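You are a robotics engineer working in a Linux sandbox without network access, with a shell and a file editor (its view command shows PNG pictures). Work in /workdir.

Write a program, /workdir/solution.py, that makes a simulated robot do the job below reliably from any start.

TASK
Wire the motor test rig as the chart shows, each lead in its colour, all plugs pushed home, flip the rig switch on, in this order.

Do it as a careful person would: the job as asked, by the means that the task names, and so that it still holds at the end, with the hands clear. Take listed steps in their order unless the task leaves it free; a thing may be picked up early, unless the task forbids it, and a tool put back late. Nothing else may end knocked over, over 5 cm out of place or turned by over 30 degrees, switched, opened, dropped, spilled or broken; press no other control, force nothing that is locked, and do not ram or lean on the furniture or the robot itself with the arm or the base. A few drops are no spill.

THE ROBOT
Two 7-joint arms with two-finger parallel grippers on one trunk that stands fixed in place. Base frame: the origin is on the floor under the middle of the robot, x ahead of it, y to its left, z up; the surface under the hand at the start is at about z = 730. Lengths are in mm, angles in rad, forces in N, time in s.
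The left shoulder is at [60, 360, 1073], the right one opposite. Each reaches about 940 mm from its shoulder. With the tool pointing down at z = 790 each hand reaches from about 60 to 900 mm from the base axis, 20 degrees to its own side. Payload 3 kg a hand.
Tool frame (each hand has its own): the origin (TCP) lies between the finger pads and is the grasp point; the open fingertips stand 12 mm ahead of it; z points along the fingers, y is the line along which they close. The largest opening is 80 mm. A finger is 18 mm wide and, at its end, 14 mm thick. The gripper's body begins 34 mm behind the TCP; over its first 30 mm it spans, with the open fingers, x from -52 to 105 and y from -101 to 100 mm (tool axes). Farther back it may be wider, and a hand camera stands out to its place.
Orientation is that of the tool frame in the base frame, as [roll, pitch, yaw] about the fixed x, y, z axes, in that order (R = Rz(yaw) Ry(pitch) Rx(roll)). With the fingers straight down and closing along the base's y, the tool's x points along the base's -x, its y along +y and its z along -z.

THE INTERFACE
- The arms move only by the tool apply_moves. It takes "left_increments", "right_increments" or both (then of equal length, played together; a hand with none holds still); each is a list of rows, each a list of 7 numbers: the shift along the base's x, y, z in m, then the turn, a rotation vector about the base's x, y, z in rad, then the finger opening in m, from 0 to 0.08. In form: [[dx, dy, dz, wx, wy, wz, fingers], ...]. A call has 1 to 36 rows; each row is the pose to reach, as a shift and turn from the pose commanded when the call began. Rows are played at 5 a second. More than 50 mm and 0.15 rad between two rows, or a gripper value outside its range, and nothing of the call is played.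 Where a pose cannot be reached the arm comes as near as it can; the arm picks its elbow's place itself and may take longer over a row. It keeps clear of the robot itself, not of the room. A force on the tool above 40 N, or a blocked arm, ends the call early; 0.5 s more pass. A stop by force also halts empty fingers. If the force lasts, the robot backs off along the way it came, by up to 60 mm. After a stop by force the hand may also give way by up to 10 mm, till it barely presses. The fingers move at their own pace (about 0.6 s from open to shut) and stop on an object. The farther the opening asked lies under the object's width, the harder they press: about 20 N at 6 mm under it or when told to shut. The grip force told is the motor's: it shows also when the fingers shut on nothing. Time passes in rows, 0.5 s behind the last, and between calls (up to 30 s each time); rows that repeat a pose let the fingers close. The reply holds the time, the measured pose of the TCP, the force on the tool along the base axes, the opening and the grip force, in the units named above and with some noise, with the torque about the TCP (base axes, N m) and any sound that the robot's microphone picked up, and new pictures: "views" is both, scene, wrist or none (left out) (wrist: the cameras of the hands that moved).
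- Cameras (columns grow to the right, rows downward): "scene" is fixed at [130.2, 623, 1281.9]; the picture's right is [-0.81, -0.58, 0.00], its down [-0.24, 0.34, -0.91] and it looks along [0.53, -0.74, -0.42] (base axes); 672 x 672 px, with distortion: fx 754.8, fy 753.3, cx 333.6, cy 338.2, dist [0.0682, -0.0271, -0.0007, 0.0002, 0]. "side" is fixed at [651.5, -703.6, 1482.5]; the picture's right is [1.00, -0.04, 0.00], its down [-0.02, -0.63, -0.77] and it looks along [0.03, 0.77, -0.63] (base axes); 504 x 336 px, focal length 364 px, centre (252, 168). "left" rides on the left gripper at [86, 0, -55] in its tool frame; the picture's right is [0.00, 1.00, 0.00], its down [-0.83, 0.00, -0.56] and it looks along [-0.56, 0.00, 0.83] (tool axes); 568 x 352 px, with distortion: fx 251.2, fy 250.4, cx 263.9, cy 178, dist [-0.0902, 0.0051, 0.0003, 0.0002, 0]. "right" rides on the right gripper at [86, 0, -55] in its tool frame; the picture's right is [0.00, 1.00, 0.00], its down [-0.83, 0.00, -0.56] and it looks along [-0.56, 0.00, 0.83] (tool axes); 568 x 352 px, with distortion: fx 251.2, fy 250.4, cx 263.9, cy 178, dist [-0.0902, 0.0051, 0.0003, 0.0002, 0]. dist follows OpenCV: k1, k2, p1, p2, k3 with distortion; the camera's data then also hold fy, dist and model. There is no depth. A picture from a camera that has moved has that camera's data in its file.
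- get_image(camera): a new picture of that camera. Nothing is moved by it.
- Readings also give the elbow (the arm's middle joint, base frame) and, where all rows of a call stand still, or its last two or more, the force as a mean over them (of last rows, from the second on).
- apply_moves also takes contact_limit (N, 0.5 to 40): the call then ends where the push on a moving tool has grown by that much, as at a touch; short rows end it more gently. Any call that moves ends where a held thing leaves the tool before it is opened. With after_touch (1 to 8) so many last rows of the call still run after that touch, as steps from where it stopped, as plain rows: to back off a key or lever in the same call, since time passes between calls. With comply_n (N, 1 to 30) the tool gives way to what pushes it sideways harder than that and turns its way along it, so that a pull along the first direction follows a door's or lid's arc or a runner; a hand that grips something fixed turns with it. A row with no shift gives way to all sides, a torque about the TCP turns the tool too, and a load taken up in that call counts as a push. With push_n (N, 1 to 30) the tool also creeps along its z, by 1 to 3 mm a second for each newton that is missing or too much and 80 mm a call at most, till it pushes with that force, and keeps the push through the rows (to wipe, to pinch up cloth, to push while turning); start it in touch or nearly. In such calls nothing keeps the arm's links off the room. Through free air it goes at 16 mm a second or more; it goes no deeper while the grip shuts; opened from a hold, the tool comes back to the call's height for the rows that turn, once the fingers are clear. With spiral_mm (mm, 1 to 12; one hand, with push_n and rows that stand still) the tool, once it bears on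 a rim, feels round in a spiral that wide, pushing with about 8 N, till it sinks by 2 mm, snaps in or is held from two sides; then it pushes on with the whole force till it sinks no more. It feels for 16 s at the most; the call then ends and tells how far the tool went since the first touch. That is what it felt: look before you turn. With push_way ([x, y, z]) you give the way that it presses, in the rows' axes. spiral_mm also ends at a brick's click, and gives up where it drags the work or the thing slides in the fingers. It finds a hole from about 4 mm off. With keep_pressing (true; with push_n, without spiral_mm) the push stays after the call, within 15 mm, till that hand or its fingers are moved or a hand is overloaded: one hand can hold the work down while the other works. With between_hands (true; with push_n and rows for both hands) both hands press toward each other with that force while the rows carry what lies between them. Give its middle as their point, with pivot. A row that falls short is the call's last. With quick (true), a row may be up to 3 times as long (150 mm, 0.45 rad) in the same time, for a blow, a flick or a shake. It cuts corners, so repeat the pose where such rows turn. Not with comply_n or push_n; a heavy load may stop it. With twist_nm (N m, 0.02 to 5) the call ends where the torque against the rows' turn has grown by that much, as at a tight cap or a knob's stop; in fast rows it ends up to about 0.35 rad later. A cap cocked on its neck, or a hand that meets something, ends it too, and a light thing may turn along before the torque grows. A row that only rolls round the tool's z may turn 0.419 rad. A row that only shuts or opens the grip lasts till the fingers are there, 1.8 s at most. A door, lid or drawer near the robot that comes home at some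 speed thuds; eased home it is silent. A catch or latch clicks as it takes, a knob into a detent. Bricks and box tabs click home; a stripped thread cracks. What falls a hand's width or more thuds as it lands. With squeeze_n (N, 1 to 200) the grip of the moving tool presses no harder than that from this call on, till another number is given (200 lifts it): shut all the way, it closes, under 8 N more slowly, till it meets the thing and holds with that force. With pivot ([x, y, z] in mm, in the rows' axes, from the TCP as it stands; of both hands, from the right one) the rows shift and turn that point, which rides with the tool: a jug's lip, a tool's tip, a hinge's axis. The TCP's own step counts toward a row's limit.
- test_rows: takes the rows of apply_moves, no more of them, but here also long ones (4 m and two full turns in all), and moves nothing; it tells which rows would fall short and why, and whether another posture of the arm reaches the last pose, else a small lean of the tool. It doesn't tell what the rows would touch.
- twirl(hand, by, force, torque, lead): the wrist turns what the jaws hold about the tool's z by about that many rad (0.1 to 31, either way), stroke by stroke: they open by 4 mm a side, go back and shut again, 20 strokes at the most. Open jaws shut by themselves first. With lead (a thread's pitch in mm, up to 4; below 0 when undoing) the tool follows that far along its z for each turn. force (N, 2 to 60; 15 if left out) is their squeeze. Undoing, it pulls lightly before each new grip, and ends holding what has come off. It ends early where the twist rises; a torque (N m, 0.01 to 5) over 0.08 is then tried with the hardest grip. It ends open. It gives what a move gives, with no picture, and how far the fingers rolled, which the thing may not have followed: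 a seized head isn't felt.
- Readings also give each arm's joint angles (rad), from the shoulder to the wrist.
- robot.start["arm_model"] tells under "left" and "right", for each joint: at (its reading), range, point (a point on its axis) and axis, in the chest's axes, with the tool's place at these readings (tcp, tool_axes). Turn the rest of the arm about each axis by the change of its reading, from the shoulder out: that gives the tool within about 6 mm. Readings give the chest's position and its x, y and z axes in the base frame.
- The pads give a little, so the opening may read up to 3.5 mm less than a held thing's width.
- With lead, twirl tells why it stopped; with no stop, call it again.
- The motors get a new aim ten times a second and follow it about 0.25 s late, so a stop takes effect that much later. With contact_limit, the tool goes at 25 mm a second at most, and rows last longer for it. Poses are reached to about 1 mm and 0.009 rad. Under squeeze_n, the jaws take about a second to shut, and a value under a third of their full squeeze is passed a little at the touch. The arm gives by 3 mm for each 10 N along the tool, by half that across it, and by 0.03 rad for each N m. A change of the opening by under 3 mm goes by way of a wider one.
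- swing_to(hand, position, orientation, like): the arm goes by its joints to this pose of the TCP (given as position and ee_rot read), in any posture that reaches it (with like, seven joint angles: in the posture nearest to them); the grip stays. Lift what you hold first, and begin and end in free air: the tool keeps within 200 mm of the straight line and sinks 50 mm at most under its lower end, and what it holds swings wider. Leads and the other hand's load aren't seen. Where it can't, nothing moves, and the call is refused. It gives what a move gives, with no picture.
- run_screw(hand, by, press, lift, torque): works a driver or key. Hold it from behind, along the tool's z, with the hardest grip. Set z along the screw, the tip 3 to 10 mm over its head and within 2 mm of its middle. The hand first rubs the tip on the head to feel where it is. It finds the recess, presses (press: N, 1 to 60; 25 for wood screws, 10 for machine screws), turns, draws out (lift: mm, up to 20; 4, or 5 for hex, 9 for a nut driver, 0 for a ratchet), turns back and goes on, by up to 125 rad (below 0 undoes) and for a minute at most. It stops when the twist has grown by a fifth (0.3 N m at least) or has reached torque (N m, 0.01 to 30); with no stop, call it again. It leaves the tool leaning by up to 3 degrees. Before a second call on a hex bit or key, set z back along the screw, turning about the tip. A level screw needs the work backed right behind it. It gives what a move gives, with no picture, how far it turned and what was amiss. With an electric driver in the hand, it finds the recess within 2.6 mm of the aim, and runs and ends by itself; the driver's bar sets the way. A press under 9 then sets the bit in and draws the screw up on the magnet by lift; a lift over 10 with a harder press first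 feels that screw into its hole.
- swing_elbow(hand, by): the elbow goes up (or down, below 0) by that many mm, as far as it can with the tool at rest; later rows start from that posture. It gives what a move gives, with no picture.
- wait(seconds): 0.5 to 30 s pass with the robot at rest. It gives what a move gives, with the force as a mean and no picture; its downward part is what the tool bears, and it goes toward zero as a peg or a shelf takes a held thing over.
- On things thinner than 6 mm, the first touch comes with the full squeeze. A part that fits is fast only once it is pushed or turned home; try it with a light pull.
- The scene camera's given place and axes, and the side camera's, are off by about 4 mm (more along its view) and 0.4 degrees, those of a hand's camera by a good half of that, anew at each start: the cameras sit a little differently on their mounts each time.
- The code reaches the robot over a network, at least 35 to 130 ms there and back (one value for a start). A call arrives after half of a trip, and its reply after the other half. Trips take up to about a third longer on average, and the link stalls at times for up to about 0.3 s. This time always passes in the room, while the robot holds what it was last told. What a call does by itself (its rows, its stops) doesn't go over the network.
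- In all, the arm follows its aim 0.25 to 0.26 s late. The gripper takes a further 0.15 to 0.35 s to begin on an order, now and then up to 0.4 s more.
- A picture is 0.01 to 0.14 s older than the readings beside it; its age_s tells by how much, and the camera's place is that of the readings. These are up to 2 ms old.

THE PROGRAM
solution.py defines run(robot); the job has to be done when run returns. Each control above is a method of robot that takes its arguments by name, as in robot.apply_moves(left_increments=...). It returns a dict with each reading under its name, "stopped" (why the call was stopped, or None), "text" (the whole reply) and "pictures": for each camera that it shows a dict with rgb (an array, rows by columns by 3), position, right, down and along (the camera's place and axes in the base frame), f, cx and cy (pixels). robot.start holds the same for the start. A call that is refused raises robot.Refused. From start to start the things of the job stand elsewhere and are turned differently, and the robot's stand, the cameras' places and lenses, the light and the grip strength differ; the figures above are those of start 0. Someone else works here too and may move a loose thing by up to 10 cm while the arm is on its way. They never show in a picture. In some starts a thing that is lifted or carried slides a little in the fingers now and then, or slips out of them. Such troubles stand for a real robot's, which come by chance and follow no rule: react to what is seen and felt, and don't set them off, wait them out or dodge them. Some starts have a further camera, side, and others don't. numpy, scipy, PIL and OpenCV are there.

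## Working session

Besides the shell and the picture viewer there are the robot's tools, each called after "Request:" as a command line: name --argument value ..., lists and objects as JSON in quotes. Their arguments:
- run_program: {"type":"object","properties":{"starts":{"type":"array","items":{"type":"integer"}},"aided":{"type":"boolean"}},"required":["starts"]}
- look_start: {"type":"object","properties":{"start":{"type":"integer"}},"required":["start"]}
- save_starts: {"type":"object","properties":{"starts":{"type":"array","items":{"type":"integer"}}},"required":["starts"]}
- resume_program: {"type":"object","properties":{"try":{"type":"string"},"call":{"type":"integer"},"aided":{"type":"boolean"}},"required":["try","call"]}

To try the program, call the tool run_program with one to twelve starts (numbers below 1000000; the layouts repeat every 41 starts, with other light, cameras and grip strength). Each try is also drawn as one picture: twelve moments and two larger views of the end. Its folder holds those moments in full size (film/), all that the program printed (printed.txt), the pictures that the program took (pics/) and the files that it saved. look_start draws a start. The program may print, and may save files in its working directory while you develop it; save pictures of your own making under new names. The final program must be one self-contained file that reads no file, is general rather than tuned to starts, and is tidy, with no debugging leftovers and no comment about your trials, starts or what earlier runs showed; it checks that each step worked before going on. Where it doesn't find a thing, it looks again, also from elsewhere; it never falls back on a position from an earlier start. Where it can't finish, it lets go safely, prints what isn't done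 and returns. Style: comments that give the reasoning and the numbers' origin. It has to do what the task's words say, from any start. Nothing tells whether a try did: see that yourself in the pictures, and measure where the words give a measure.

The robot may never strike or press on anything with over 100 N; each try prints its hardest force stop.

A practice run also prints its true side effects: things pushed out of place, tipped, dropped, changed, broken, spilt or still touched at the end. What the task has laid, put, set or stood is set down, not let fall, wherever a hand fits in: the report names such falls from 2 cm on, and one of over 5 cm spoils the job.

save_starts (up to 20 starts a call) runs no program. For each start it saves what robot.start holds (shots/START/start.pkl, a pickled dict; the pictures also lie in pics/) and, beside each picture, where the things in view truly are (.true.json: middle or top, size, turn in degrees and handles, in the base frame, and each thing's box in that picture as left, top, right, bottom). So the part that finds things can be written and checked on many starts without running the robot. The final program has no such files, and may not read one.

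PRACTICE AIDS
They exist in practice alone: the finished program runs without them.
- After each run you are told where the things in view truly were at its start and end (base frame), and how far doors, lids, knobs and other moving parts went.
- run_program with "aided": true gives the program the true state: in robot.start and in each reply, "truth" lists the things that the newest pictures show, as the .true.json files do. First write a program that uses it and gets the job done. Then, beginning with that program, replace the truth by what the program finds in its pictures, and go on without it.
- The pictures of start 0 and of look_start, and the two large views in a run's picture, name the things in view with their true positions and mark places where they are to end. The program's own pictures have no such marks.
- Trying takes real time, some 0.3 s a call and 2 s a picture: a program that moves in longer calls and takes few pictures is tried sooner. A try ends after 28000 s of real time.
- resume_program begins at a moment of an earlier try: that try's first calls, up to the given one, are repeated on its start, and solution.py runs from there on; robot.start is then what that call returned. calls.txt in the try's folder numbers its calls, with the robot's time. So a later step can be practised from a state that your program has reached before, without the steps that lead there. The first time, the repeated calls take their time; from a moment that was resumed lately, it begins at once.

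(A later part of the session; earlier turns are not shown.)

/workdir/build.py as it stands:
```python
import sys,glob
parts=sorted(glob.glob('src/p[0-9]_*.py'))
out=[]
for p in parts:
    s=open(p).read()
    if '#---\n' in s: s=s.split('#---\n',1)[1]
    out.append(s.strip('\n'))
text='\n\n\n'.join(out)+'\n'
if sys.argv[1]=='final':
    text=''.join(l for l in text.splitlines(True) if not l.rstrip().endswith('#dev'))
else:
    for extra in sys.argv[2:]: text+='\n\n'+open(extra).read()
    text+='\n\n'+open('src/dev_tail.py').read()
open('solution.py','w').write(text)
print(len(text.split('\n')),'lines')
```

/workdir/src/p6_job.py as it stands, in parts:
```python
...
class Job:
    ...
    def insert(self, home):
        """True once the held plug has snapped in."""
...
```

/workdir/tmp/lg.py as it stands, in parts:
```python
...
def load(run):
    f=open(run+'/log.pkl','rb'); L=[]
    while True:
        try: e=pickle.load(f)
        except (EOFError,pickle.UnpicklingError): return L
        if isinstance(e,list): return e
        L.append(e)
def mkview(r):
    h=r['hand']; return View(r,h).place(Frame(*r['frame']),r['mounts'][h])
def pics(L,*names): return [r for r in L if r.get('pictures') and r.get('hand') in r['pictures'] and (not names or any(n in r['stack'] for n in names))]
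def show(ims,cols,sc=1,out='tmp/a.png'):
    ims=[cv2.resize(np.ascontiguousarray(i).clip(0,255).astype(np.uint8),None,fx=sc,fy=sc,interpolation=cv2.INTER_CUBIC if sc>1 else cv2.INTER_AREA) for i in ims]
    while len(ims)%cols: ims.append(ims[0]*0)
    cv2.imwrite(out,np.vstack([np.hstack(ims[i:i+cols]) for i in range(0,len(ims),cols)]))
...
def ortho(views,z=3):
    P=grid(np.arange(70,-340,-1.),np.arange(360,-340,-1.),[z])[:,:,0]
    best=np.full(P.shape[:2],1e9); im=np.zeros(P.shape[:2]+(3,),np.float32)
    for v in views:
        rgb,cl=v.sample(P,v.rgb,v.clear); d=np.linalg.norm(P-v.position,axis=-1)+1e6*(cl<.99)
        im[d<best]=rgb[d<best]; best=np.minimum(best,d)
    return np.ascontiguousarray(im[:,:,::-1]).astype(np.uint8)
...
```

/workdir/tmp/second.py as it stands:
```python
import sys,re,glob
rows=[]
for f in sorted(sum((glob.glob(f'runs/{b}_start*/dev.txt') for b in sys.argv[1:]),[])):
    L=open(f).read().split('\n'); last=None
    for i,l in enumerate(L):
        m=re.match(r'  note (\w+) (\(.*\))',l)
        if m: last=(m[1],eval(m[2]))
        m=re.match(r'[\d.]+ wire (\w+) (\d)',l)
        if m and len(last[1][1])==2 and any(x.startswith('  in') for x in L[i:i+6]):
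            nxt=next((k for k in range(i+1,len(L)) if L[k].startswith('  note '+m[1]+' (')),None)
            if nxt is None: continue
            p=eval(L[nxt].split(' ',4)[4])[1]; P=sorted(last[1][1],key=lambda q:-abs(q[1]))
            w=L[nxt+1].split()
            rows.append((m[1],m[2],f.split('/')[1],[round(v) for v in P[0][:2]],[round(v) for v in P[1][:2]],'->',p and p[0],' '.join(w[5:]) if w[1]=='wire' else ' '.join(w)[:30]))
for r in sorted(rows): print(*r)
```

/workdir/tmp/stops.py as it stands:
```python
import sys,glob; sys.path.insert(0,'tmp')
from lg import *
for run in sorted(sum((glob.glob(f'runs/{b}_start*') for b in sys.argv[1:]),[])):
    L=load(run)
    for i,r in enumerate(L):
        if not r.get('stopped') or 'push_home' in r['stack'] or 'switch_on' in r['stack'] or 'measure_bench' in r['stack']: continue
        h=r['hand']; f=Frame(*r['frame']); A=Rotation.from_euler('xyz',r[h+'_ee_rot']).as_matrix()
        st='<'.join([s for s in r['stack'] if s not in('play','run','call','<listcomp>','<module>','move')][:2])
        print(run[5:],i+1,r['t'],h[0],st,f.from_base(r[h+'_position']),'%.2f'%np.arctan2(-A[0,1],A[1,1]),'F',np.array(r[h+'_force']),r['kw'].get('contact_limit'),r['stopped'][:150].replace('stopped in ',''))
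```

```bash
cd /workdir; grep -v "held" runs/016_start44/dev.txt | cut -c1-170
```

```text
  note red ([0.15, 0.15, 1.03], [], [-149.0, 148.0, 2.0])
  note black ([0.15, 0.15, 1.27], [], [-156.0, 98.0, 9.0])
  note yellow ([0.14, 0.15, 0.88], [[-124.6, -213.0, 6.0, -1.4]], [-152.0, -49.0, 8.0])
  note blue ([0.08, 0.09, 0.94], [[-161.4, -158.7, 5.5, 0.1], [-158.5, -204.0, 5.5, 0.1]], [-315.0, -192.0, 3.0])
  note green ([0.15, 0.15, 1.33], [], [-154.0, -104.0, 2.0])
  note yellow ([0.14, 0.15, 0.83], [[-124.6, -212.8, 6.5, -1.3]], [-151.0, -48.0, 7.0])
  no plan yellow [np.float64(2.14), np.float64(2.47)]
  note yellow ([0.14, 0.15, 0.85], [[-124.5, -213.0, 6.2, -1.3]], [-152.0, -49.0, 8.0])
  note red ([0.15, 0.15, 0.99], [], [-149.0, 147.0, 3.0])
  note black ([0.15, 0.15, 1.27], [], [-156.0, 98.0, 11.0])
  note yellow ([0.15, 0.15, 0.81], [[-124.5, -212.9, 6.2, -1.4]], [-152.0, -48.0, 8.0])
  note blue ([0.08, 0.08, 0.92], [[-161.3, -158.7, 5.5, 0.1], [-158.4, -203.9, 5.5, 0.1]], [-316.0, -192.0, 1.0])
  note green ([0.15, 0.15, 1.34], [], [-153.0, -105.0, 2.0])
820.2 move blue left 0.97 37 [-291.6 -212.2   12.7    6.2    0. ] 3 [-280.   255.    14.7   -1.6    0. ]
  take [-0.1 -0.2 -0.7 -0.  -0. ] 2.6
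  note yellow ([0.14, 0.15, 0.86], [[-124.2, -212.6, 6.0, -1.3]], [-152.0, -48.0, 7.0])
889.0 wire yellow 7 right 0.35 0.0 -0.15
  take [ 0.7  0.4 -0.4 -0.   0. ] 10.2
  in [-0.1  0.2 -0.9 -0.  -0. ] 0.21
  note red ([0.15, 0.15, 1.01], [], [-149.0, 147.0, 3.0])
  note black ([0.15, 0.15, 1.27], [], [-157.0, 98.0, 10.0])
  note yellow ([0.15, 0.15, 0.86], [], [-144.0, -50.0, 10.0])
  note blue ([0.09, 0.09, 1.01], [[-105.7, 256.4, 5.5, -0.1], [-169.3, 188.0, 5.5, -0.5]], [-267.0, 292.0, 2.0])
  note green ([0.15, 0.15, 1.27], [], [-154.0, -105.0, 1.0])
    blue  [1.14] 0.0
959.4 move blue right 0.99 31 [-271.   288.5   12.7    3.9    0. ] 3 [-280.  -250.    14.7    1.6    0. ]
  take [ 0.2 -0.3 -0.6 -0.  -0. ] 2.8
  note blue ([0.09, 0.1, 0.99], [[-135.2, -223.8, 5.5, -0.0], [-128.0, -284.0, 5.8, 0.0]], [-281.0, -255.0, 3.0])
1028.9 wire blue 5 right 0.19 0.0 0
  take [-0.4 -0.1 -0.2 -0.   0. ] 10.4
  in [ 0.2 -0.  -1.  -0.  -0. ] 0.08
  note blue ([0.1, 0.15, 1.12], [[-151.2, -213.2, 6.5, -1.6]], [-159.0, -47.0, 3.0])
1069.5 wire blue 9 right 0.31 0.0 0.15
  take [0.1 0.5 0.1 0.  0. ] 10.3
  in [-0.1  0.  -0.3  0.  -0. ] 0.19
gaps [0.0, 1.5, 0.0, 1.0, -0.25, 1.0, 0.0, -0.75, 0.5, 0.25]
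knob 175.79295624332977
  switch [ 49.4 185.3  93.5   0.    0.3] [0.4, 1.9, -0.4] None
knob 166.07243243243244
Done: all five leads are wired as the chart shows, and the rig is on.
```

```bash
cd /workdir && python build.py dev && python -m py_compile solution.py && cat > tmp/sum.sh <<'E'
#!/bin/bash
for d in runs/$1_start*; do echo "== ${d#runs/} moves $(grep -c '^[0-9.]* move' $d/dev.txt) wires $(grep -c '^[0-9.]* wire' $d/dev.txt)"; grep -v "note\|held" $d/dev.txt | grep -i "FORCE\|LOST\|NOT IN\|no plan\|FAILED\|not there\|jam\|Traceback\|Stopped\|None\]\|None," | grep -v "  switch" | cut -c1-110; done
E
chmod +x tmp/sum.sh
```

```text
1732 lines
```

Request:
run_program --starts '[53,54,55,56,57,58,59,60,61,62,63,64]'

```text
start 53: the program ran to its end; ended at 1264 s after 433 calls; force stops 0; side effects: none; picture: runs/017_start53/film.png
truly, at the start (base frame, mm): red test lead middle [695.0, 243.0, 733.0]; red test plug middle [797.0, 238.0, 736.0], turned 62.0 degrees; red test plug middle [775.0, 197.0, 736.0], turned 62.0 degrees; black test lead middle [622.0, 120.0, 733.0]; black test plug middle [721.0, 119.0, 736.0], turned 76.0 degrees; black test plug middle [709.0, 74.0, 736.0], turned 76.0 degrees; green test lead middle [640.0, -76.0, 733.0]; green test plug middle [728.0, -30.0, 736.0], turned 104.0 degrees; green test plug middle [739.0, -75.0, 736.0], turned 104.0 degrees; yellow test lead middle [505.0, -162.0, 733.0]; yellow test plug middle [596.0, -126.0, 736.0], turned 98.0 degrees; yellow test plug middle [602.0, -172.0, 736.0], turned 98.0 degrees; blue test lead middle [645.0, -228.0, 733.0]; blue test plug middle [734.0, -270.0, 736.0], turned 51.0 degrees; blue test plug middle [705.0, -306.0, 736.0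], turned 51.0 degrees; rig switch middle [820.0, 107.0, 813.0], slid to 0.0 (shut 0.0, open 10.0)
truly, at the end (base frame, mm): red test lead middle [674.0, 60.0, 759.0]; red test plug middle [762.0, 120.0, 783.0], turned 90.0 degrees; red test plug middle [762.0, 21.0, 783.0], turned 90.0 degrees; black test lead middle [673.0, 32.0, 760.0]; black test plug middle [762.0, 84.0, 783.0], turned 90.0 degrees; black test plug middle [762.0, -15.0, 783.0], turned 90.0 degrees; green test lead middle [673.0, -173.0, 759.0]; green test plug middle [762.0, -127.0, 783.0], turned 90.0 degrees; green test plug middle [762.0, -222.0, 783.0], turned 90.0 degrees; yellow test lead middle [693.0, -130.0, 767.0]; yellow test plug middle [762.0, -55.0, 783.0], turned 90.0 degrees; yellow test plug middle [762.0, -186.0, 783.0], turned 90.0 degrees; blue test lead middle [681.0, -172.0, 761.0]; blue test plug middle [762.0, -91.0, 783.0], turned 90.0 degrees; blue test plug middle [762.0, -258.0, 783.0], turned 90.0 degrees; rig switch middle [820.0, 97.0, 813.0], slid to 10.0 (shut 0.0, open 10.0)
truly, parts that move: rig switch slides from 0 (shut) to 10 (open) mm: 0 at the start, 0 to 10 on the way, 10 at the end
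knob 166.5188775510204
Done: all five leads are wired as the chart shows, and the rig is on.

start 54: the program ran to its end; ended at 1175 s after 421 calls; force stops 0; side effects: none; picture: runs/017_start54/film.png
truly, at the start (base frame, mm): red test lead middle [554.0, 188.0, 734.0]; red test plug middle [616.0, 257.0, 736.0], turned -30.0 degrees; red test plug middle [639.0, 221.0, 737.0], turned -80.0 degrees; black test lead middle [538.0, 211.0, 735.0]; black test plug middle [618.0, 173.0, 737.0], turned -113.0 degrees; black test plug middle [587.0, 125.0, 736.0], turned -150.0 degrees; green test lead middle [449.0, 40.0, 733.0]; green test plug middle [545.0, 64.0, 736.0], turned 91.0 degrees; green test plug middle [545.0, 18.0, 736.0], turned 91.0 degrees; yellow test lead middle [540.0, -69.0, 733.0]; yellow test plug middle [632.0, -103.0, 736.0], turned 56.0 degrees; yellow test plug middle [606.0, -141.0, 736.0], turned 56.0 degrees; blue test lead middle [418.0, -121.0, 733.0]; blue test plug middle [516.0, -119.0, 736.0], turned 78.0 degrees; blue test plug middle [506.0, -164.0, 736.0], turned 78.0 degrees; rig switch middle [720.0, 157.0, 813.0], slid to 0.0 (shut 0.0, open 10.0)
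truly, at the end (base frame, mm): red test lead middle [574.0, 120.0, 762.0]; red test plug middle [662.0, 71.0, 783.0], turned -90.0 degrees; red test plug middle [662.0, 170.0, 783.0], turned -90.0 degrees; black test lead middle [573.0, 82.0, 764.0]; black test plug middle [662.0, 35.0, 783.0], turned -90.0 degrees; black test plug middle [662.0, 134.0, 783.0], turned -90.0 degrees; green test lead middle [573.0, -123.0, 758.0]; green test plug middle [662.0, -77.0, 783.0], turned 90.0 degrees; green test plug middle [663.0, -172.0, 783.0], turned 90.0 degrees; yellow test lead middle [578.0, -81.0, 762.0]; yellow test plug middle [662.0, -5.0, 783.0], turned 90.0 degrees; yellow test plug middle [662.0, -136.0, 783.0], turned 90.0 degrees; blue test lead middle [580.0, -121.0, 764.0]; blue test plug middle [662.0, -41.0, 783.0], turned 90.0 degrees; blue test plug middle [663.0, -208.0, 783.0], turned 90.0 degrees; rig switch middle [720.0, 147.0, 813.0], slid to 10.0 (shut 0.0, open 10.0)
truly, parts that move: rig switch slides from 0 (shut) to 10 (open) mm: 0 at the start, 0 to 10 on the way, 10 at the end
knob 166.22704081632654
Done: all five leads are wired as the chart shows, and the rig is on.

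start 55: the program ran to its end; ended at 1144 s after 391 calls; force stops 0; side effects: none; picture: runs/017_start55/film.png
truly, at the start (base frame, mm): red test lead middle [537.0, 77.0, 733.0]; red test plug middle [629.0, 112.0, 736.0], turned 97.0 degrees; red test plug middle [635.0, 66.0, 736.0], turned 97.0 degrees; black test lead middle [506.0, -52.0, 734.0]; black test plug middle [586.0, -1.0, 736.0], turned 107.0 degrees; black test plug middle [603.0, -31.0, 736.0], turned 111.0 degrees; green test lead middle [525.0, -84.0, 734.0]; green test plug middle [622.0, -102.0, 736.0], turned 68.0 degrees; green test plug middle [604.0, -143.0, 736.0], turned 66.0 degrees; yellow test lead middle [588.0, -150.0, 733.0]; yellow test plug middle [683.0, -127.0, 736.0], turned 90.0 degrees; yellow test plug middle [683.0, -173.0, 736.0], turned 90.0 degrees; blue test lead middle [476.0, -271.0, 733.0]; blue test plug middle [558.0, -218.0, 736.0], turned 110.0 degrees; blue test plug middle [573.0, -261.0, 736.0], turned 110.0 degrees; rig switch middle [770.0, 57.0, 813.0], slid to 0.0 (shut 0.0, open 10.0)
truly, at the end (base frame, mm): red test lead middle [623.0, 20.0, 759.0]; red test plug middle [712.0, 70.0, 783.0], turned 90.0 degrees; red test plug middle [712.0, -29.0, 783.0], turned 90.0 degrees; black test lead middle [623.0, -18.0, 760.0]; black test plug middle [712.0, 34.0, 783.0], turned 90.0 degrees; black test plug middle [713.0, -65.0, 783.0], turned 90.0 degrees; green test lead middle [624.0, -229.0, 760.0]; green test plug middle [713.0, -177.0, 783.0], turned 90.0 degrees; green test plug middle [713.0, -272.0, 783.0], turned 90.0 degrees; yellow test lead middle [626.0, -168.0, 762.0]; yellow test plug middle [713.0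, -105.0, 783.0], turned 90.0 degrees; yellow test plug middle [713.0, -236.0, 783.0], turned 90.0 degrees; blue test lead middle [631.0, -224.0, 760.0]; blue test plug middle [713.0, -141.0, 783.0], turned 90.0 degrees; blue test plug middle [713.0, -308.0, 783.0], turned 90.0 degrees; rig switch middle [770.0, 47.0, 813.0], slid to 10.0 (shut 0.0, open 10.0)
truly, parts that move: rig switch slides from 0 (shut) to 10 (open) mm: 0 at the start, 0 to 10 on the way, 10 at the end
knob 166.04749744637385
Done: all five leads are wired as the chart shows, and the rig is on.

start 56: the program ran to its end; ended at 990 s after 359 calls; force stops 0; side effects: none; picture: runs/017_start56/film.png
truly, at the start (base frame, mm): red test lead middle [497.0, 189.0, 733.0]; red test plug middle [595.0, 187.0, 736.0], turned 75.0 degrees; red test plug middle [583.0, 142.0, 736.0], turned 75.0 degrees; black test lead middle [461.0, 75.0, 733.0]; black test plug middle [559.0, 83.0, 736.0], turned 81.0 degrees; black test plug middle [552.0, 37.0, 736.0], turned 81.0 degrees; green test lead middle [536.0, 17.0, 734.0]; green test plug middle [626.0, 53.0, 736.0], turned 101.0 degrees; green test plug middle [634.0, 8.0, 736.0], turned 101.0 degrees; yellow test lead middle [487.0, -48.0, 733.0]; yellow test plug middle [581.0, -23.0, 736.0], turned 91.0 degrees; yellow test plug middle [583.0, -69.0, 736.0], turned 91.0 degrees; blue test lead middle [445.0, -233.0, 733.0]; blue test plug middle [525.0, -176.0, 736.0], turned 112.0 degrees; blue test plug middle [542.0, -219.0, 736.0], turned 112.0 degrees; rig switch middle [720.0, 157.0, 813.0], slid to 0.0 (shut 0.0, open 10.0)
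truly, at the end (base frame, mm): red test lead middle [573.0, 118.0, 759.0]; red test plug middle [662.0, 170.0, 783.0], turned 90.0 degrees; red test plug middle [662.0, 71.0, 783.0], turned 90.0 degrees; black test lead middle [573.0, 83.0, 761.0]; black test plug middle [662.0, 134.0, 783.0], turned 90.0 degrees; black test plug middle [662.0, 35.0, 783.0], turned 90.0 degrees; green test lead middle [573.0, -119.0, 759.0]; green test plug middle [662.0, -77.0, 783.0], turned 90.0 degrees; green test plug middle [662.0, -172.0, 783.0], turned 90.0 degrees; yellow test lead middle [575.0, -68.0, 762.0]; yellow test plug middle [662.0, -5.0, 783.0], turned 90.0 degrees; yellow test plug middle [662.0, -136.0, 783.0], turned 90.0 degrees; blue test lead middle [582.0, -119.0, 762.0]; blue test plug middle [663.0, -208.0, 783.0], turned -90.0 degrees; blue test plug middle [662.0, -41.0, 783.0], turned -90.0 degrees; rig switch middle [720.0, 147.0, 813.0], slid to 10.0 (shut 0.0, open 10.0)
truly, parts that move: rig switch slides from 0 (shut) to 10 (open) mm: 0 at the start, 0 to 10 on the way, 10 at the end
knob 165.88338338338338
Done: all five leads are wired as the chart shows, and the rig is on.

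start 57: the program ran to its end; ended at 1095 s after 387 calls; force stops 0; side effects: none; picture: runs/017_start57/film.png
truly, at the start (base frame, mm): red test lead middle [508.0, 125.0, 733.0]; red test plug middle [600.0, 161.0, 736.0], turned 98.0 degrees; red test plug middle [606.0, 116.0, 736.0], turned 98.0 degrees; black test lead middle [527.0, 12.0, 733.0]; black test plug middle [623.0, 35.0, 736.0], turned 90.0 degrees; black test plug middle [623.0, -11.0, 736.0], turned 90.0 degrees; green test lead middle [469.0, -123.0, 733.0]; green test plug middle [548.0, -63.0, 736.0], turned 113.0 degrees; green test plug middle [566.0, -105.0, 736.0], turned 114.0 degrees; yellow test lead middle [378.0, -104.0, 733.0]; yellow test plug middle [479.0, -70.0, 736.0], turned 99.0 degrees; yellow test plug middle [467.0, -140.0, 736.0], turned 87.0 degrees; blue test lead middle [432.0, -279.0, 733.0]; blue test plug middle [526.0, -251.0, 736.0], turned 93.0 degrees; blue test plug middle [528.0, -297.0, 736.0], turned 93.0 degrees; rig switch middle [720.0, 107.0, 813.0], slid to 0.0 (shut 0.0, open 10.0)
truly, at the end (base frame, mm): red test lead middle [573.0, 69.0, 759.0]; red test plug middle [662.0, 120.0, 783.0], turned 90.0 degrees; red test plug middle [662.0, 21.0, 783.0], turned 90.0 degrees; black test lead middle [573.0, 33.0, 761.0]; black test plug middle [662.0, 84.0, 783.0], turned 90.0 degrees; black test plug middle [662.0, -15.0, 783.0], turned 90.0 degrees; green test lead middle [573.0, -174.0, 759.0]; green test plug middle [662.0, -127.0, 783.0], turned 90.0 degrees; green test plug middle [662.0, -222.0, 783.0], turned 90.0 degrees; yellow test lead middle [577.0, -114.0, 760.0]; yellow test plug middle [662.0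, -55.0, 783.0], turned 90.0 degrees; yellow test plug middle [662.0, -186.0, 783.0], turned 90.0 degrees; blue test lead middle [583.0, -170.0, 758.0]; blue test plug middle [662.0, -91.0, 783.0], turned 90.0 degrees; blue test plug middle [662.0, -258.0, 783.0], turned 90.0 degrees; rig switch middle [720.0, 97.0, 813.0], slid to 10.0 (shut 0.0, open 10.0)
truly, parts that move: rig switch slides from 0 (shut) to 10 (open) mm: 0 at the start, 0 to 10 on the way, 10 at the end
knob 165.682328907048
Done: all five leads are wired as the chart shows, and the rig is on.

start 58: the program ran to its end; ended at 963 s after 339 calls; force stops 0; side effects: none; picture: runs/017_start58/film.png
truly, at the start (base frame, mm): red test lead middle [458.0, 349.0, 733.0]; red test plug middle [553.0, 323.0, 736.0], turned 61.0 degrees; red test plug middle [531.0, 282.0, 736.0], turned 61.0 degrees; black test lead middle [490.0, 211.0, 733.0]; black test plug middle [589.0, 207.0, 736.0], turned 75.0 degrees; black test plug middle [577.0, 163.0, 736.0], turned 75.0 degrees; green test lead middle [435.0, 39.0, 733.0]; green test plug middle [506.0, 108.0, 736.0], turned 121.0 degrees; green test plug middle [529.0, 69.0, 736.0], turned 121.0 degrees; yellow test lead middle [489.0, -19.0, 733.0]; yellow test plug middle [581.0, 13.0, 736.0], turned 95.0 degrees; yellow test plug middle [586.0, -33.0, 736.0], turned 95.0 degrees; blue test lead middle [476.0, -116.0, 733.0]; blue test plug middle [572.0, -97.0, 736.0], turned 88.0 degrees; blue test plug middle [570.0, -143.0, 736.0], turned 88.0 degrees; rig switch middle [670.0, 257.0, 813.0], slid to 0.0 (shut 0.0, open 10.0)
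truly, at the end (base frame, mm): red test lead middle [523.0, 219.0, 759.0]; red test plug middle [612.0, 270.0, 783.0], turned 90.0 degrees; red test plug middle [612.0, 171.0, 783.0], turned 90.0 degrees; black test lead middle [522.0, 182.0, 761.0]; black test plug middle [612.0, 234.0, 783.0], turned 90.0 degrees; black test plug middle [612.0, 135.0, 783.0], turned 90.0 degrees; green test lead middle [523.0, -23.0, 759.0]; green test plug middle [612.0, 23.0, 783.0], turned 90.0 degrees; green test plug middle [612.0, -72.0, 783.0], turned 90.0 degrees; yellow test lead middle [525.0, 30.0, 762.0]; yellow test plug middle [612.0, 95.0, 783.0], turned 90.0 degrees; yellow test plug middle [612.0, -36.0, 783.0], turned 90.0 degrees; blue test lead middle [532.0, -22.0, 760.0]; blue test plug middle [612.0, 59.0, 783.0], turned 90.0 degrees; blue test plug middle [612.0, -108.0, 783.0], turned 90.0 degrees; rig switch middle [670.0, 247.0, 813.0], slid to 10.0 (shut 0.0, open 10.0)
truly, parts that move: rig switch slides from 0 (shut) to 10 (open) mm: 0 at the start, 0 to 10 on the way, 10 at the end
knob 165.82743362831857
Done: all five leads are wired as the chart shows, and the rig is on.

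start 59: the program ran to its end; ended at 927 s after 333 calls; force stops 0; side effects: none; picture: runs/017_start59/film.png
truly, at the start (base frame, mm): red test lead middle [569.0, 247.0, 733.0]; red test plug middle [663.0, 220.0, 736.0], turned 60.0 degrees; red test plug middle [640.0, 180.0, 736.0], turned 60.0 degrees; black test lead middle [526.0, 6.0, 733.0]; black test plug middle [603.0, 52.0, 736.0], turned 123.0 degrees; black test plug middle [628.0, 14.0, 736.0], turned 123.0 degrees; green test lead middle [477.0, -45.0, 733.0]; green test plug middle [575.0, -32.0, 736.0], turned 84.0 degrees; green test plug middle [571.0, -78.0, 736.0], turned 84.0 degrees; yellow test lead middle [584.0, -128.0, 733.0]; yellow test plug middle [660.0, -67.0, 736.0], turned 115.0 degrees; yellow test plug middle [680.0, -108.0, 736.0], turned 115.0 degrees; blue test lead middle [564.0, -195.0, 733.0]; blue test plug middle [654.0, -156.0, 736.0], turned 100.0 degrees; blue test plug middle [662.0, -202.0, 736.0], turned 100.0 degrees; rig switch middle [770.0, 107.0, 813.0], slid to 0.0 (shut 0.0, open 10.0)
truly, at the end (base frame, mm): red test lead middle [623.0, 70.0, 759.0]; red test plug middle [712.0, 120.0, 783.0], turned 90.0 degrees; red test plug middle [712.0, 21.0, 783.0], turned 90.0 degrees; black test lead middle [624.0, 45.0, 761.0]; black test plug middle [712.0, 84.0, 783.0], turned 90.0 degrees; black test plug middle [712.0, -15.0, 783.0], turned 90.0 degrees; green test lead middle [623.0, -171.0, 759.0]; green test plug middle [713.0, -127.0, 783.0], turned 90.0 degrees; green test plug middle [713.0, -222.0, 783.0], turned 89.0 degrees; yellow test lead middle [627.0, -118.0, 759.0]; yellow test plug middle [713.0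, -55.0, 783.0], turned 90.0 degrees; yellow test plug middle [712.0, -186.0, 783.0], turned 90.0 degrees; blue test lead middle [632.0, -172.0, 759.0]; blue test plug middle [713.0, -91.0, 783.0], turned 90.0 degrees; blue test plug middle [713.0, -258.0, 783.0], turned 89.0 degrees; rig switch middle [770.0, 97.0, 813.0], slid to 10.0 (shut 0.0, open 10.0)
truly, parts that move: rig switch slides from 0 (shut) to 10 (open) mm: 0 at the start, 0 to 10 on the way, 10 at the end
knob 165.91152263374485
Done: all five leads are wired as the chart shows, and the rig is on.

start 60: the program ran to its end; ended at 1176 s after 425 calls; force stops 0; side effects: none; picture: runs/017_start60/film.png
truly, at the start (base frame, mm): red test lead middle [547.0, 143.0, 733.0]; red test plug middle [645.0, 145.0, 736.0], turned 77.0 degrees; red test plug middle [635.0, 100.0, 736.0], turned 77.0 degrees; black test lead middle [591.0, 67.0, 733.0]; black test plug middle [689.0, 54.0, 736.0], turned 69.0 degrees; black test plug middle [672.0, 11.0, 736.0], turned 69.0 degrees; green test lead middle [543.0, -30.0, 733.0]; green test plug middle [642.0, -29.0, 736.0], turned 77.0 degrees; green test plug middle [632.0, -74.0, 736.0], turned 77.0 degrees; yellow test lead middle [488.0, -152.0, 733.0]; yellow test plug middle [580.0, -117.0, 736.0], turned 97.0 degrees; yellow test plug middle [586.0, -162.0, 736.0], turned 97.0 degrees; blue test lead middle [602.0, -308.0, 733.0]; blue test plug middle [690.0, -265.0, 736.0], turned 103.0 degrees; blue test plug middle [700.0, -310.0, 736.0], turned 103.0 degrees; rig switch middle [770.0, 107.0, 813.0], slid to 0.0 (shut 0.0, open 10.0)
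truly, at the end (base frame, mm): red test lead middle [623.0, 68.0, 758.0]; red test plug middle [712.0, 120.0, 783.0], turned 90.0 degrees; red test plug middle [712.0, 21.0, 783.0], turned 90.0 degrees; black test lead middle [623.0, 32.0, 761.0]; black test plug middle [713.0, 84.0, 783.0], turned 90.0 degrees; black test plug middle [712.0, -15.0, 783.0], turned 90.0 degrees; green test lead middle [623.0, -173.0, 759.0]; green test plug middle [712.0, -127.0, 783.0], turned 90.0 degrees; green test plug middle [712.0, -222.0, 783.0], turned 90.0 degrees; yellow test lead middle [624.0, -121.0, 765.0]; yellow test plug middle [712.0, -55.0, 783.0], turned 90.0 degrees; yellow test plug middle [712.0, -186.0, 783.0], turned 90.0 degrees; blue test lead middle [631.0, -173.0, 760.0]; blue test plug middle [712.0, -91.0, 783.0], turned 90.0 degrees; blue test plug middle [712.0, -258.0, 783.0], turned 90.0 degrees; rig switch middle [770.0, 97.0, 813.0], slid to 10.0 (shut 0.0, open 10.0)
truly, parts that move: rig switch slides from 0 (shut) to 10 (open) mm: 0 at the start, 0 to 10 on the way, 10 at the end
knob 166.35198372329603
Done: all five leads are wired as the chart shows, and the rig is on.

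start 61: the program ran to its end; ended at 1080 s after 376 calls; force stops 0; side effects: none; picture: runs/017_start61/film.png
truly, at the start (base frame, mm): red test lead middle [522.0, 245.0, 746.0]; red test plug middle [619.0, 233.0, 736.0], turned 78.0 degrees; red test plug middle [607.0, 211.0, 736.0], turned 158.0 degrees; black test lead middle [580.0, 254.0, 741.0]; black test plug middle [673.0, 269.0, 736.0], turned 92.0 degrees; black test plug middle [678.0, 237.0, 736.0], turned 85.0 degrees; green test lead middle [563.0, 161.0, 733.0]; green test plug middle [662.0, 151.0, 736.0], turned 75.0 degrees; green test plug middle [645.0, 108.0, 736.0], turned 69.0 degrees; yellow test lead middle [591.0, 48.0, 733.0]; yellow test plug middle [686.0, 72.0, 736.0], turned 91.0 degrees; yellow test plug middle [686.0, 26.0, 736.0], turned 91.0 degrees; blue test lead middle [590.0, -135.0, 733.0]; blue test plug middle [674.0, -85.0, 736.0], turned 107.0 degrees; blue test plug middle [688.0, -129.0, 736.0], turned 107.0 degrees; rig switch middle [770.0, 207.0, 813.0], slid to 0.0 (shut 0.0, open 10.0)
truly, at the end (base frame, mm): red test lead middle [623.0, 169.0, 759.0]; red test plug middle [712.0, 220.0, 783.0], turned 90.0 degrees; red test plug middle [712.0, 121.0, 783.0], turned 90.0 degrees; black test lead middle [623.0, 138.0, 762.0]; black test plug middle [712.0, 184.0, 783.0], turned 90.0 degrees; black test plug middle [712.0, 85.0, 783.0], turned 90.0 degrees; green test lead middle [623.0, -72.0, 759.0]; green test plug middle [712.0, -27.0, 783.0], turned 90.0 degrees; green test plug middle [713.0, -122.0, 783.0], turned 90.0 degrees; yellow test lead middle [625.0, -19.0, 762.0]; yellow test plug middle [712.0, 45.0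, 783.0], turned 90.0 degrees; yellow test plug middle [713.0, -86.0, 783.0], turned 90.0 degrees; blue test lead middle [631.0, -72.0, 760.0]; blue test plug middle [712.0, 9.0, 783.0], turned 90.0 degrees; blue test plug middle [713.0, -158.0, 783.0], turned 90.0 degrees; rig switch middle [770.0, 197.0, 813.0], slid to 10.0 (shut 0.0, open 10.0)
truly, parts that move: rig switch slides from 0 (shut) to 10 (open) mm: 0 at the start, 0 to 10 on the way, 10 at the end
knob 166.18612334801762
Done: all five leads are wired as the chart shows, and the rig is on.

start 62: the program ran to its end; ended at 1169 s after 412 calls; force stops 0; side effects: none; picture: runs/017_start62/film.png
truly, at the start (base frame, mm): red test lead middle [547.0, 161.0, 733.0]; red test plug middle [608.0, 239.0, 736.0], turned 128.0 degrees; red test plug middle [636.0, 203.0, 736.0], turned 128.0 degrees; black test lead middle [477.0, 43.0, 733.0]; black test plug middle [562.0, 93.0, 736.0], turned 107.0 degrees; black test plug middle [575.0, 49.0, 736.0], turned 107.0 degrees; green test lead middle [500.0, -15.0, 733.0]; green test plug middle [596.0, 9.0, 736.0], turned 90.0 degrees; green test plug middle [596.0, -37.0, 736.0], turned 90.0 degrees; yellow test lead middle [446.0, -151.0, 733.0]; yellow test plug middle [514.0, -81.0, 736.0], turned 122.0 degrees; yellow test plug middle [539.0, -120.0, 736.0], turned 122.0 degrees; blue test lead middle [417.0, -240.0, 733.0]; blue test plug middle [490.0, -174.0, 736.0], turned 119.0 degrees; blue test plug middle [512.0, -214.0, 736.0], turned 119.0 degrees; rig switch middle [720.0, 157.0, 813.0], slid to 0.0 (shut 0.0, open 10.0)
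truly, at the end (base frame, mm): red test lead middle [573.0, 119.0, 759.0]; red test plug middle [662.0, 170.0, 783.0], turned 90.0 degrees; red test plug middle [662.0, 71.0, 783.0], turned 90.0 degrees; black test lead middle [573.0, 83.0, 760.0]; black test plug middle [662.0, 134.0, 783.0], turned 89.0 degrees; black test plug middle [662.0, 35.0, 783.0], turned 90.0 degrees; green test lead middle [573.0, -123.0, 759.0]; green test plug middle [663.0, -77.0, 783.0], turned 90.0 degrees; green test plug middle [662.0, -172.0, 783.0], turned 90.0 degrees; yellow test lead middle [575.0, -69.0, 762.0]; yellow test plug middle [662.0, -5.0, 783.0], turned 90.0 degrees; yellow test plug middle [662.0, -136.0, 783.0], turned 90.0 degrees; blue test lead middle [582.0, -120.0, 763.0]; blue test plug middle [662.0, -208.0, 783.0], turned -91.0 degrees; blue test plug middle [662.0, -41.0, 783.0], turned -90.0 degrees; rig switch middle [720.0, 147.0, 813.0], slid to 10.0 (shut 0.0, open 10.0)
truly, parts that move: rig switch slides from 0 (shut) to 10 (open) mm: 0 at the start, 0 to 10 on the way, 10 at the end
knob 166.29557157569516
Done: all five leads are wired as the chart shows, and the rig is on.

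start 63: the program ran to its end; ended at 961 s after 334 calls; force stops 0; side effects: none; picture: runs/017_start63/film.png
truly, at the start (base frame, mm): red test lead middle [541.0, 375.0, 733.0]; red test plug middle [639.0, 388.0, 736.0], turned 84.0 degrees; red test plug middle [634.0, 342.0, 736.0], turned 84.0 degrees; black test lead middle [414.0, 224.0, 733.0]; black test plug middle [504.0, 183.0, 736.0], turned 52.0 degrees; black test plug middle [475.0, 147.0, 736.0], turned 52.0 degrees; green test lead middle [459.0, 75.0, 733.0]; green test plug middle [550.0, 113.0, 736.0], turned 99.0 degrees; green test plug middle [558.0, 68.0, 736.0], turned 99.0 degrees; yellow test lead middle [404.0, -2.0, 733.0]; yellow test plug middle [495.0, 37.0, 736.0], turned 100.0 degrees; yellow test plug middle [502.0, -9.0, 736.0], turned 100.0 degrees; blue test lead middle [473.0, -16.0, 734.0]; blue test plug middle [559.0, 31.0, 736.0], turned 105.0 degrees; blue test plug middle [571.0, -14.0, 736.0], turned 105.0 degrees; rig switch middle [670.0, 257.0, 813.0], slid to 0.0 (shut 0.0, open 10.0)
truly, at the end (base frame, mm): red test lead middle [523.0, 220.0, 759.0]; red test plug middle [612.0, 270.0, 783.0], turned 90.0 degrees; red test plug middle [612.0, 171.0, 783.0], turned 90.0 degrees; black test lead middle [523.0, 183.0, 760.0]; black test plug middle [612.0, 234.0, 783.0], turned 90.0 degrees; black test plug middle [612.0, 135.0, 783.0], turned 90.0 degrees; green test lead middle [523.0, -23.0, 758.0]; green test plug middle [612.0, 23.0, 783.0], turned 90.0 degrees; green test plug middle [612.0, -72.0, 783.0], turned 90.0 degrees; yellow test lead middle [525.0, 31.0, 762.0]; yellow test plug middle [612.0, 95.0, 783.0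], turned 90.0 degrees; yellow test plug middle [612.0, -36.0, 783.0], turned 90.0 degrees; blue test lead middle [530.0, -22.0, 765.0]; blue test plug middle [612.0, 59.0, 783.0], turned 90.0 degrees; blue test plug middle [612.0, -108.0, 783.0], turned 90.0 degrees; rig switch middle [670.0, 247.0, 813.0], slid to 10.0 (shut 0.0, open 10.0)
truly, parts that move: rig switch slides from 0 (shut) to 10 (open) mm: 0 at the start, 0 to 10 on the way, 10 at the end
knob 166.3627659574468
Done: all five leads are wired as the chart shows, and the rig is on.

start 64: the program ran to its end; ended at 1082 s after 379 calls; force stops 0; side effects: none; picture: runs/017_start64/film.png
truly, at the start (base frame, mm): red test lead middle [698.0, 256.0, 733.0]; red test plug middle [796.0, 269.0, 736.0], turned 84.0 degrees; red test plug middle [791.0, 223.0, 736.0], turned 84.0 degrees; black test lead middle [645.0, 114.0, 733.0]; black test plug middle [742.0, 94.0, 736.0], turned 65.0 degrees; black test plug middle [723.0, 52.0, 736.0], turned 65.0 degrees; green test lead middle [603.0, -37.0, 733.0]; green test plug middle [688.0, 11.0, 736.0], turned 106.0 degrees; green test plug middle [701.0, -33.0, 736.0], turned 106.0 degrees; yellow test lead middle [622.0, -109.0, 733.0]; yellow test plug middle [719.0, -97.0, 736.0], turned 83.0 degrees; yellow test plug middle [714.0, -143.0, 736.0], turned 83.0 degrees; blue test lead middle [509.0, -176.0, 733.0]; blue test plug middle [607.0, -181.0, 736.0], turned 74.0 degrees; blue test plug middle [595.0, -225.0, 736.0], turned 74.0 degrees; rig switch middle [820.0, 157.0, 813.0], slid to 0.0 (shut 0.0, open 10.0)
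truly, at the end (base frame, mm): red test lead middle [673.0, 119.0, 759.0]; red test plug middle [762.0, 170.0, 783.0], turned 90.0 degrees; red test plug middle [762.0, 71.0, 783.0], turned 90.0 degrees; black test lead middle [673.0, 83.0, 760.0]; black test plug middle [762.0, 134.0, 783.0], turned 90.0 degrees; black test plug middle [762.0, 35.0, 783.0], turned 90.0 degrees; green test lead middle [673.0, -122.0, 759.0]; green test plug middle [762.0, -77.0, 783.0], turned 90.0 degrees; green test plug middle [762.0, -172.0, 783.0], turned 90.0 degrees; yellow test lead middle [675.0, -68.0, 762.0]; yellow test plug middle [762.0, -5.0, 783.0], turned 90.0 degrees; yellow test plug middle [762.0, -136.0, 783.0], turned 90.0 degrees; blue test lead middle [682.0, -122.0, 760.0]; blue test plug middle [762.0, -41.0, 783.0], turned 90.0 degrees; blue test plug middle [762.0, -208.0, 783.0], turned 90.0 degrees; rig switch middle [820.0, 147.0, 813.0], slid to 10.0 (shut 0.0, open 10.0)
truly, parts that move: rig switch slides from 0 (shut) to 10 (open) mm: 0 at the start, 0 to 10 on the way, 10 at the end
knob 166.3412017167382
Done: all five leads are wired as the chart shows, and the rig is on.
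```

```bash
cd /workdir && tmp/sum.sh 017; python tmp/stops.py 017 | grep -v "take<\|put_back" | cut -c1-170; grep -h gaps runs/017_start*/dev.txt
```

```text
== 017_start53 moves 8 wires 10
  no plan yellow [np.float64(1.23), np.float64(1.48)]
== 017_start54 moves 8 wires 10
  no plan yellow [np.float64(1.21), np.float64(1.29)]
  no plan yellow [np.float64(inf), np.float64(inf)]
== 017_start55 moves 6 wires 11
  NOT IN None [-134.34 -127.19   88.81    0.     -0.3 ] None
== 017_start56 moves 5 wires 10
== 017_start57 moves 6 wires 10
  no plan yellow [np.float64(1.44), np.float64(1.84)]
== 017_start58 moves 4 wires 10
  jam [-5.51 -0.01 -1.64 -0.01 -0.04]
== 017_start59 moves 4 wires 10
== 017_start60 moves 7 wires 12
  no plan yellow [np.float64(1.16), np.float64(1.44)]
  NOT IN None [-1.3436e+02 -1.2514e+02  8.9380e+01 -1.0000e-02 -3.0000e-01] None
  NOT IN None [-133.66 -127.03   91.08   -0.     -0.3 ] None
== 017_start61 moves 6 wires 10
== 017_start62 moves 6 wires 10
== 017_start63 moves 5 wires 10
== 017_start64 moves 6 wires 10
gaps [-0.25, 1.5, -0.25, 0.75, -0.25, 0.75, -0.25, -0.75, 0.25, 1.0]
gaps [-0.75, 1.0, -1.0, 0.5, -1.0, 0.5, -1.0, -1.5, -0.75, 0.25]
gaps [-0.75, 0.5, -1.0, -0.25, -1.0, -0.25, -1.0, -1.25, -0.5, 0.75]
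gaps [-1.0, 0.75, -1.0, 0.25, -0.75, 0.5, -0.75, -0.75, -0.5, 0.5]
gaps [-0.75, 0.75, -0.5, -0.25, -0.75, 1.25, -0.5, -1.0, -0.25, 0.75]
gaps [0.25, 2.25, 0.25, 1.75, -0.25, 1.75, 0.0, -0.75, 0.0, 1.25]
gaps [0.5, 0.75, 0.25, 0.25, 0.0, 1.25, 0.0, -0.75, 0.0, 1.75]
gaps [0.0, 1.25, -0.25, 0.25, -0.5, 1.0, -0.25, -1.0, -0.25, 0.75]
gaps [0.25, 2.25, 0.0, 0.25, 0.0, 1.0, 0.25, -0.25, 0.0, 1.5]
gaps [0.5, 2.75, 0.5, 1.0, 0.25, 1.5, 0.5, 0.0, 1.0, 2.75]
gaps [-0.5, -2.0, -0.5, 0.0, -0.5, 1.25, -0.25, -1.0, 0.0, 0.75]
gaps [-0.75, 0.5, -0.75, 0.5, -0.75, 0.75, -0.5, -0.75, 0.0, 0.75]
gaps [-0.25, 1.25, -0.25, 0.75, -0.5, 1.25, 0.0, -0.75, 0.5, -0.75]
```

View /workdir/runs/017_start53/film.png

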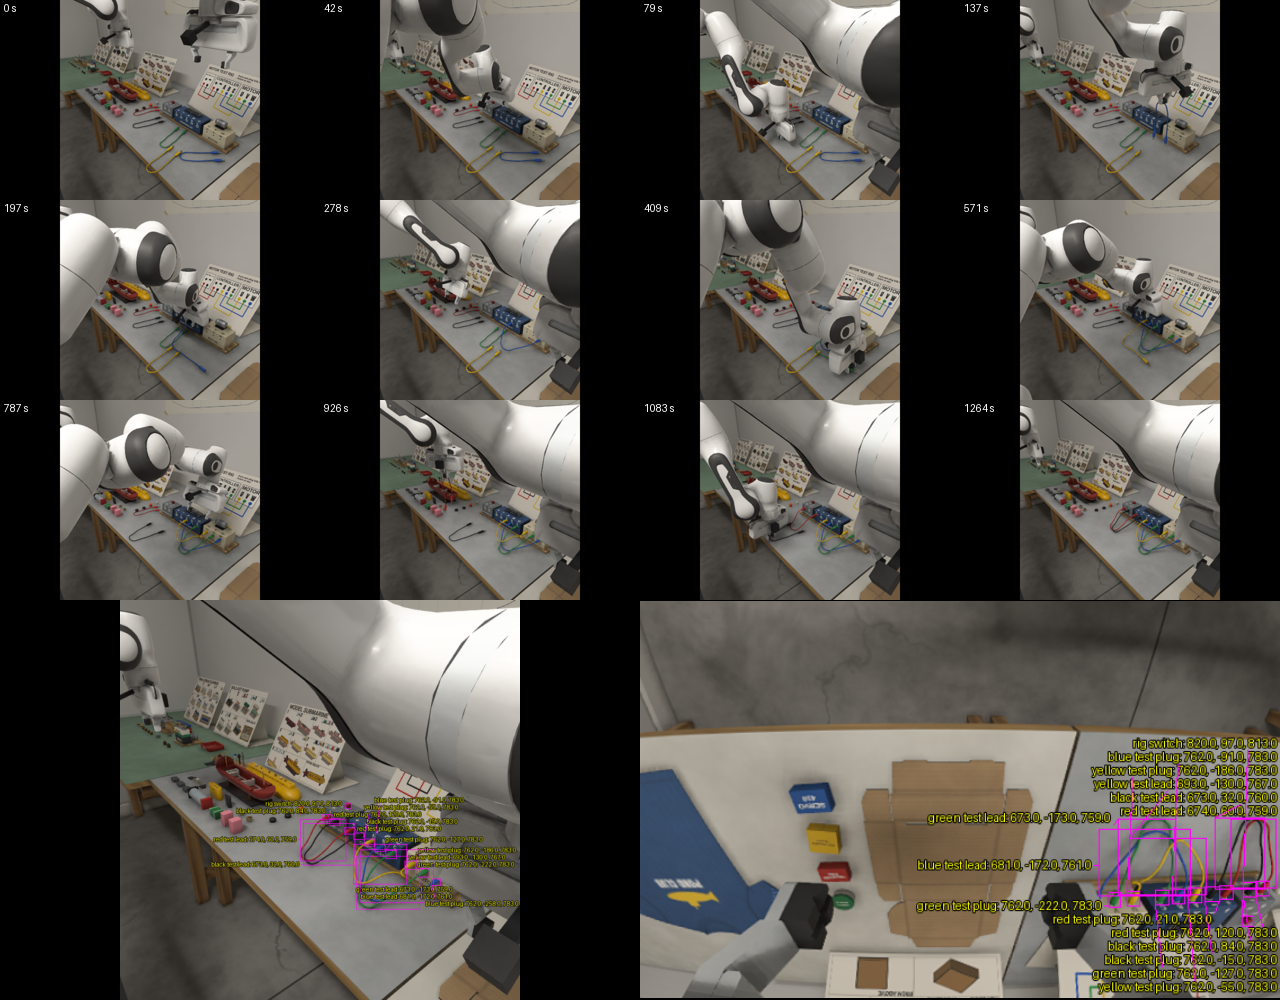

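```bash
cd /workdir && for s in 53 54 57 60; do echo "== $s"; grep -v held runs/017_start$s/dev.txt | grep "yellow\|wire" | grep -v "^    " | awk '/wire yellow 4/{p=1} {if(p)print; else if(/wire/) printf "%s%s ", $3,$4} /wire yellow 7/{if(p) exit}' | cut -c1-150; done; python tmp/second.py 017 | grep yellow
```

```text
== 53
blue5 blue9 green6 green8 538.2 wire yellow 4 right 0.24 0.0 0
  note yellow ([0.14, 0.15, 1.0], [[-179.0, -157.8, 5.8, -1.7]], [-167.0, 5.0, 7.0])
  no plan yellow [np.float64(1.23), np.float64(1.48)]
  note yellow ([0.14, 0.15, 0.81], [[-178.9, -158.2, 6.1, -1.7]], [-169.0, 6.0, 4.0])
585.5 move yellow right 0.7 13 [-173.6  -74.5   12.7    1.6    0. ] 1 [-235.    28.5   15.7    1.6    0. ]
  note yellow ([0.13, 0.15, 0.82], [[-232.0, -2.0, 6.0, -2.1]], [-131.0, 101.0, 9.0])
629.2 wire yellow 7 right 0.43 0.0 -0.45
== 54
green6 green8 344.1 wire yellow 4 right 0.22 0.0 0
  note yellow ([0.14, 0.15, 1.07], [[-147.1, -181.4, 7.0, -1.4]], [-166.0, -17.0, 14.0])
  no plan yellow [np.float64(1.21), np.float64(1.29)]
  note yellow ([0.14, 0.15, 0.91], [[-146.9, -182.1, 6.0, -1.4]], [-167.0, -18.0, 13.0])
394.9 move yellow right 1.76 20 [-171.3  -65.9   17.3   -1.3    0. ] 1 [-175.   -35.5   15.7    1.6    0. ]
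  note yellow ([0.27, 0.15, 1.06], [[-68.1, -2.9, 10.0, 0.2]], [-166.0, 7.0, 5.0])
  no plan yellow [np.float64(inf), np.float64(inf)]
  note yellow ([0.17, 0.15, 0.97], [[-62.8, -3.6, 6.4, 0.1]], [-167.0, 5.0, 5.0])
447.3 move yellow right 0.56 8 [-120.7  -14.2   15.7    0.3    0. ] 1 [-235.    24.5   15.7    1.6    0. ]
  note yellow ([0.14, 0.15, 1.04], [[-171.2, 51.5, 7.0, 2.3]], [-155.0, -20.0, 4.0])
487.8 wire yellow 7 right 0.24 0.0 0
== 57
red2 red0 black3 black1 blue5 blue9 744.3 wire yellow 4 right 0.2 0.0 0
  note yellow ([0.12, 0.15, 0.95], [[-182.2, -103.2, 6.8, -1.4]], [-153.0, 66.0, 1.0])
  no plan yellow [np.float64(1.44), np.float64(1.84)]
  note yellow ([0.14, 0.15, 1.04], [[-182.0, -103.7, 6.5, -1.4]], [-161.0, 53.0, 5.0])
791.9 move yellow right 0.54 7 [-186.1  -49.5   12.7    1.6    0. ] 1 [-205.  -121.5   15.7    1.6    0. ]
  note yellow ([0.13, 0.15, 0.95], [[-204.1, -171.0, 6.8, -1.9]], [-159.0, -0.0, 7.0])
834.8 wire yellow 7 left 0.82 0.0 0
== 60
blue5 blue9 green6 green8 517.6 wire yellow 4 right 0.33 0.0 0.15
  note yellow ([0.12, 0.15, 0.94], [[-171.6, -159.6, 6.2, -1.6]], [-168.0, 5.0, 6.0])
  no plan yellow [np.float64(1.16), np.float64(1.44)]
  note yellow ([0.13, 0.15, 0.79], [[-172.0, -159.5, 6.2, -1.6]], [-168.0, 5.0, 5.0])
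568.1 move yellow right 0.82 14 [-169.6  -70.6   12.7    1.7    0. ] 1 [-175.  -126.5   15.7    1.6    0. ]
  note yellow ([0.14, 0.15, 0.81], [[-157.0, -208.5, 6.0, -1.5]], [-151.0, -34.0, 5.0])
610.0 wire yellow 7 right 0.68 0.0 -0.15
yellow 4 017_start53 [-157, -310] [-111, -241] -> [-179.0, -157.8, 5.8, -1.7] no plan yellow [np.float64(1.2
yellow 4 017_start54 [-86, -299] [-94, -209] -> [-147.1, -181.4, 7.0, -1.4] no plan yellow [np.float64(1.2
yellow 4 017_start55 [-127, -284] [-132, -215] -> [-163.0, -177.2, 6.8, -1.5] 0.42 0.0 0.15
yellow 4 017_start56 [-130, -270] [-130, -214] -> [-162.9, -174.6, 7.0, -1.5] 0.42 0.0 0.45
yellow 4 017_start57 [-132, -291] [-133, -224] -> [-182.2, -103.2, 6.8, -1.4] no plan yellow [np.float64(1.4
yellow 4 017_start58 [-125, -278] [-134, -213] -> [-162.0, -170.8, 5.5, -1.6] 0.44 0.0 0.15
yellow 4 017_start59 [-129, -284] [-132, -214] -> [-163.5, -175.8, 6.0, -1.6] 0.31 0.0 0.15
yellow 4 017_start60 [-150, -302] [-113, -242] -> [-171.6, -159.6, 6.2, -1.6] no plan yellow [np.float64(1.1
yellow 4 017_start61 [-132, -284] [-131, -216] -> [-165.0, -176.8, 7.2, -1.6] 0.43 0.0 0.3
yellow 4 017_start62 [-144, -296] [-116, -232] -> [-169.2, -170.8, 7.0, -1.6] 0.56 0.0 0.15
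yellow 4 017_start63 [-76, -286] [-75, -216] -> [-138.5, -173.5, 5.8, -1.2] 0.59 0.0 0.3
yellow 4 017_start64 [-128, -273] [-132, -213] -> [-161.8, -174.5, 7.0, -1.5] 0.41 0.0 0.15
```

```bash
cd /workdir && python - <<'E'
import sys; sys.path.insert(0,'tmp')
from lg import *
ims=[]
for run,ts in (('017_start57',(740,783,830)),('017_start54',(385,440,484))):
    L=load('runs/'+run); R=pics(L,'find')
    for t in ts:
        F=sorted(R,key=lambda r:abs(r['t']-t))[:3]
        im=ortho([mkview(r) for r in F])[40:390,230:690].copy()
        cv2.putText(im,f'{run[4:]} {t}',(5,340),0,.55,(0,255,255),1); ims.append(im)
show(ims,3)
E
```

```text
(no output)
```

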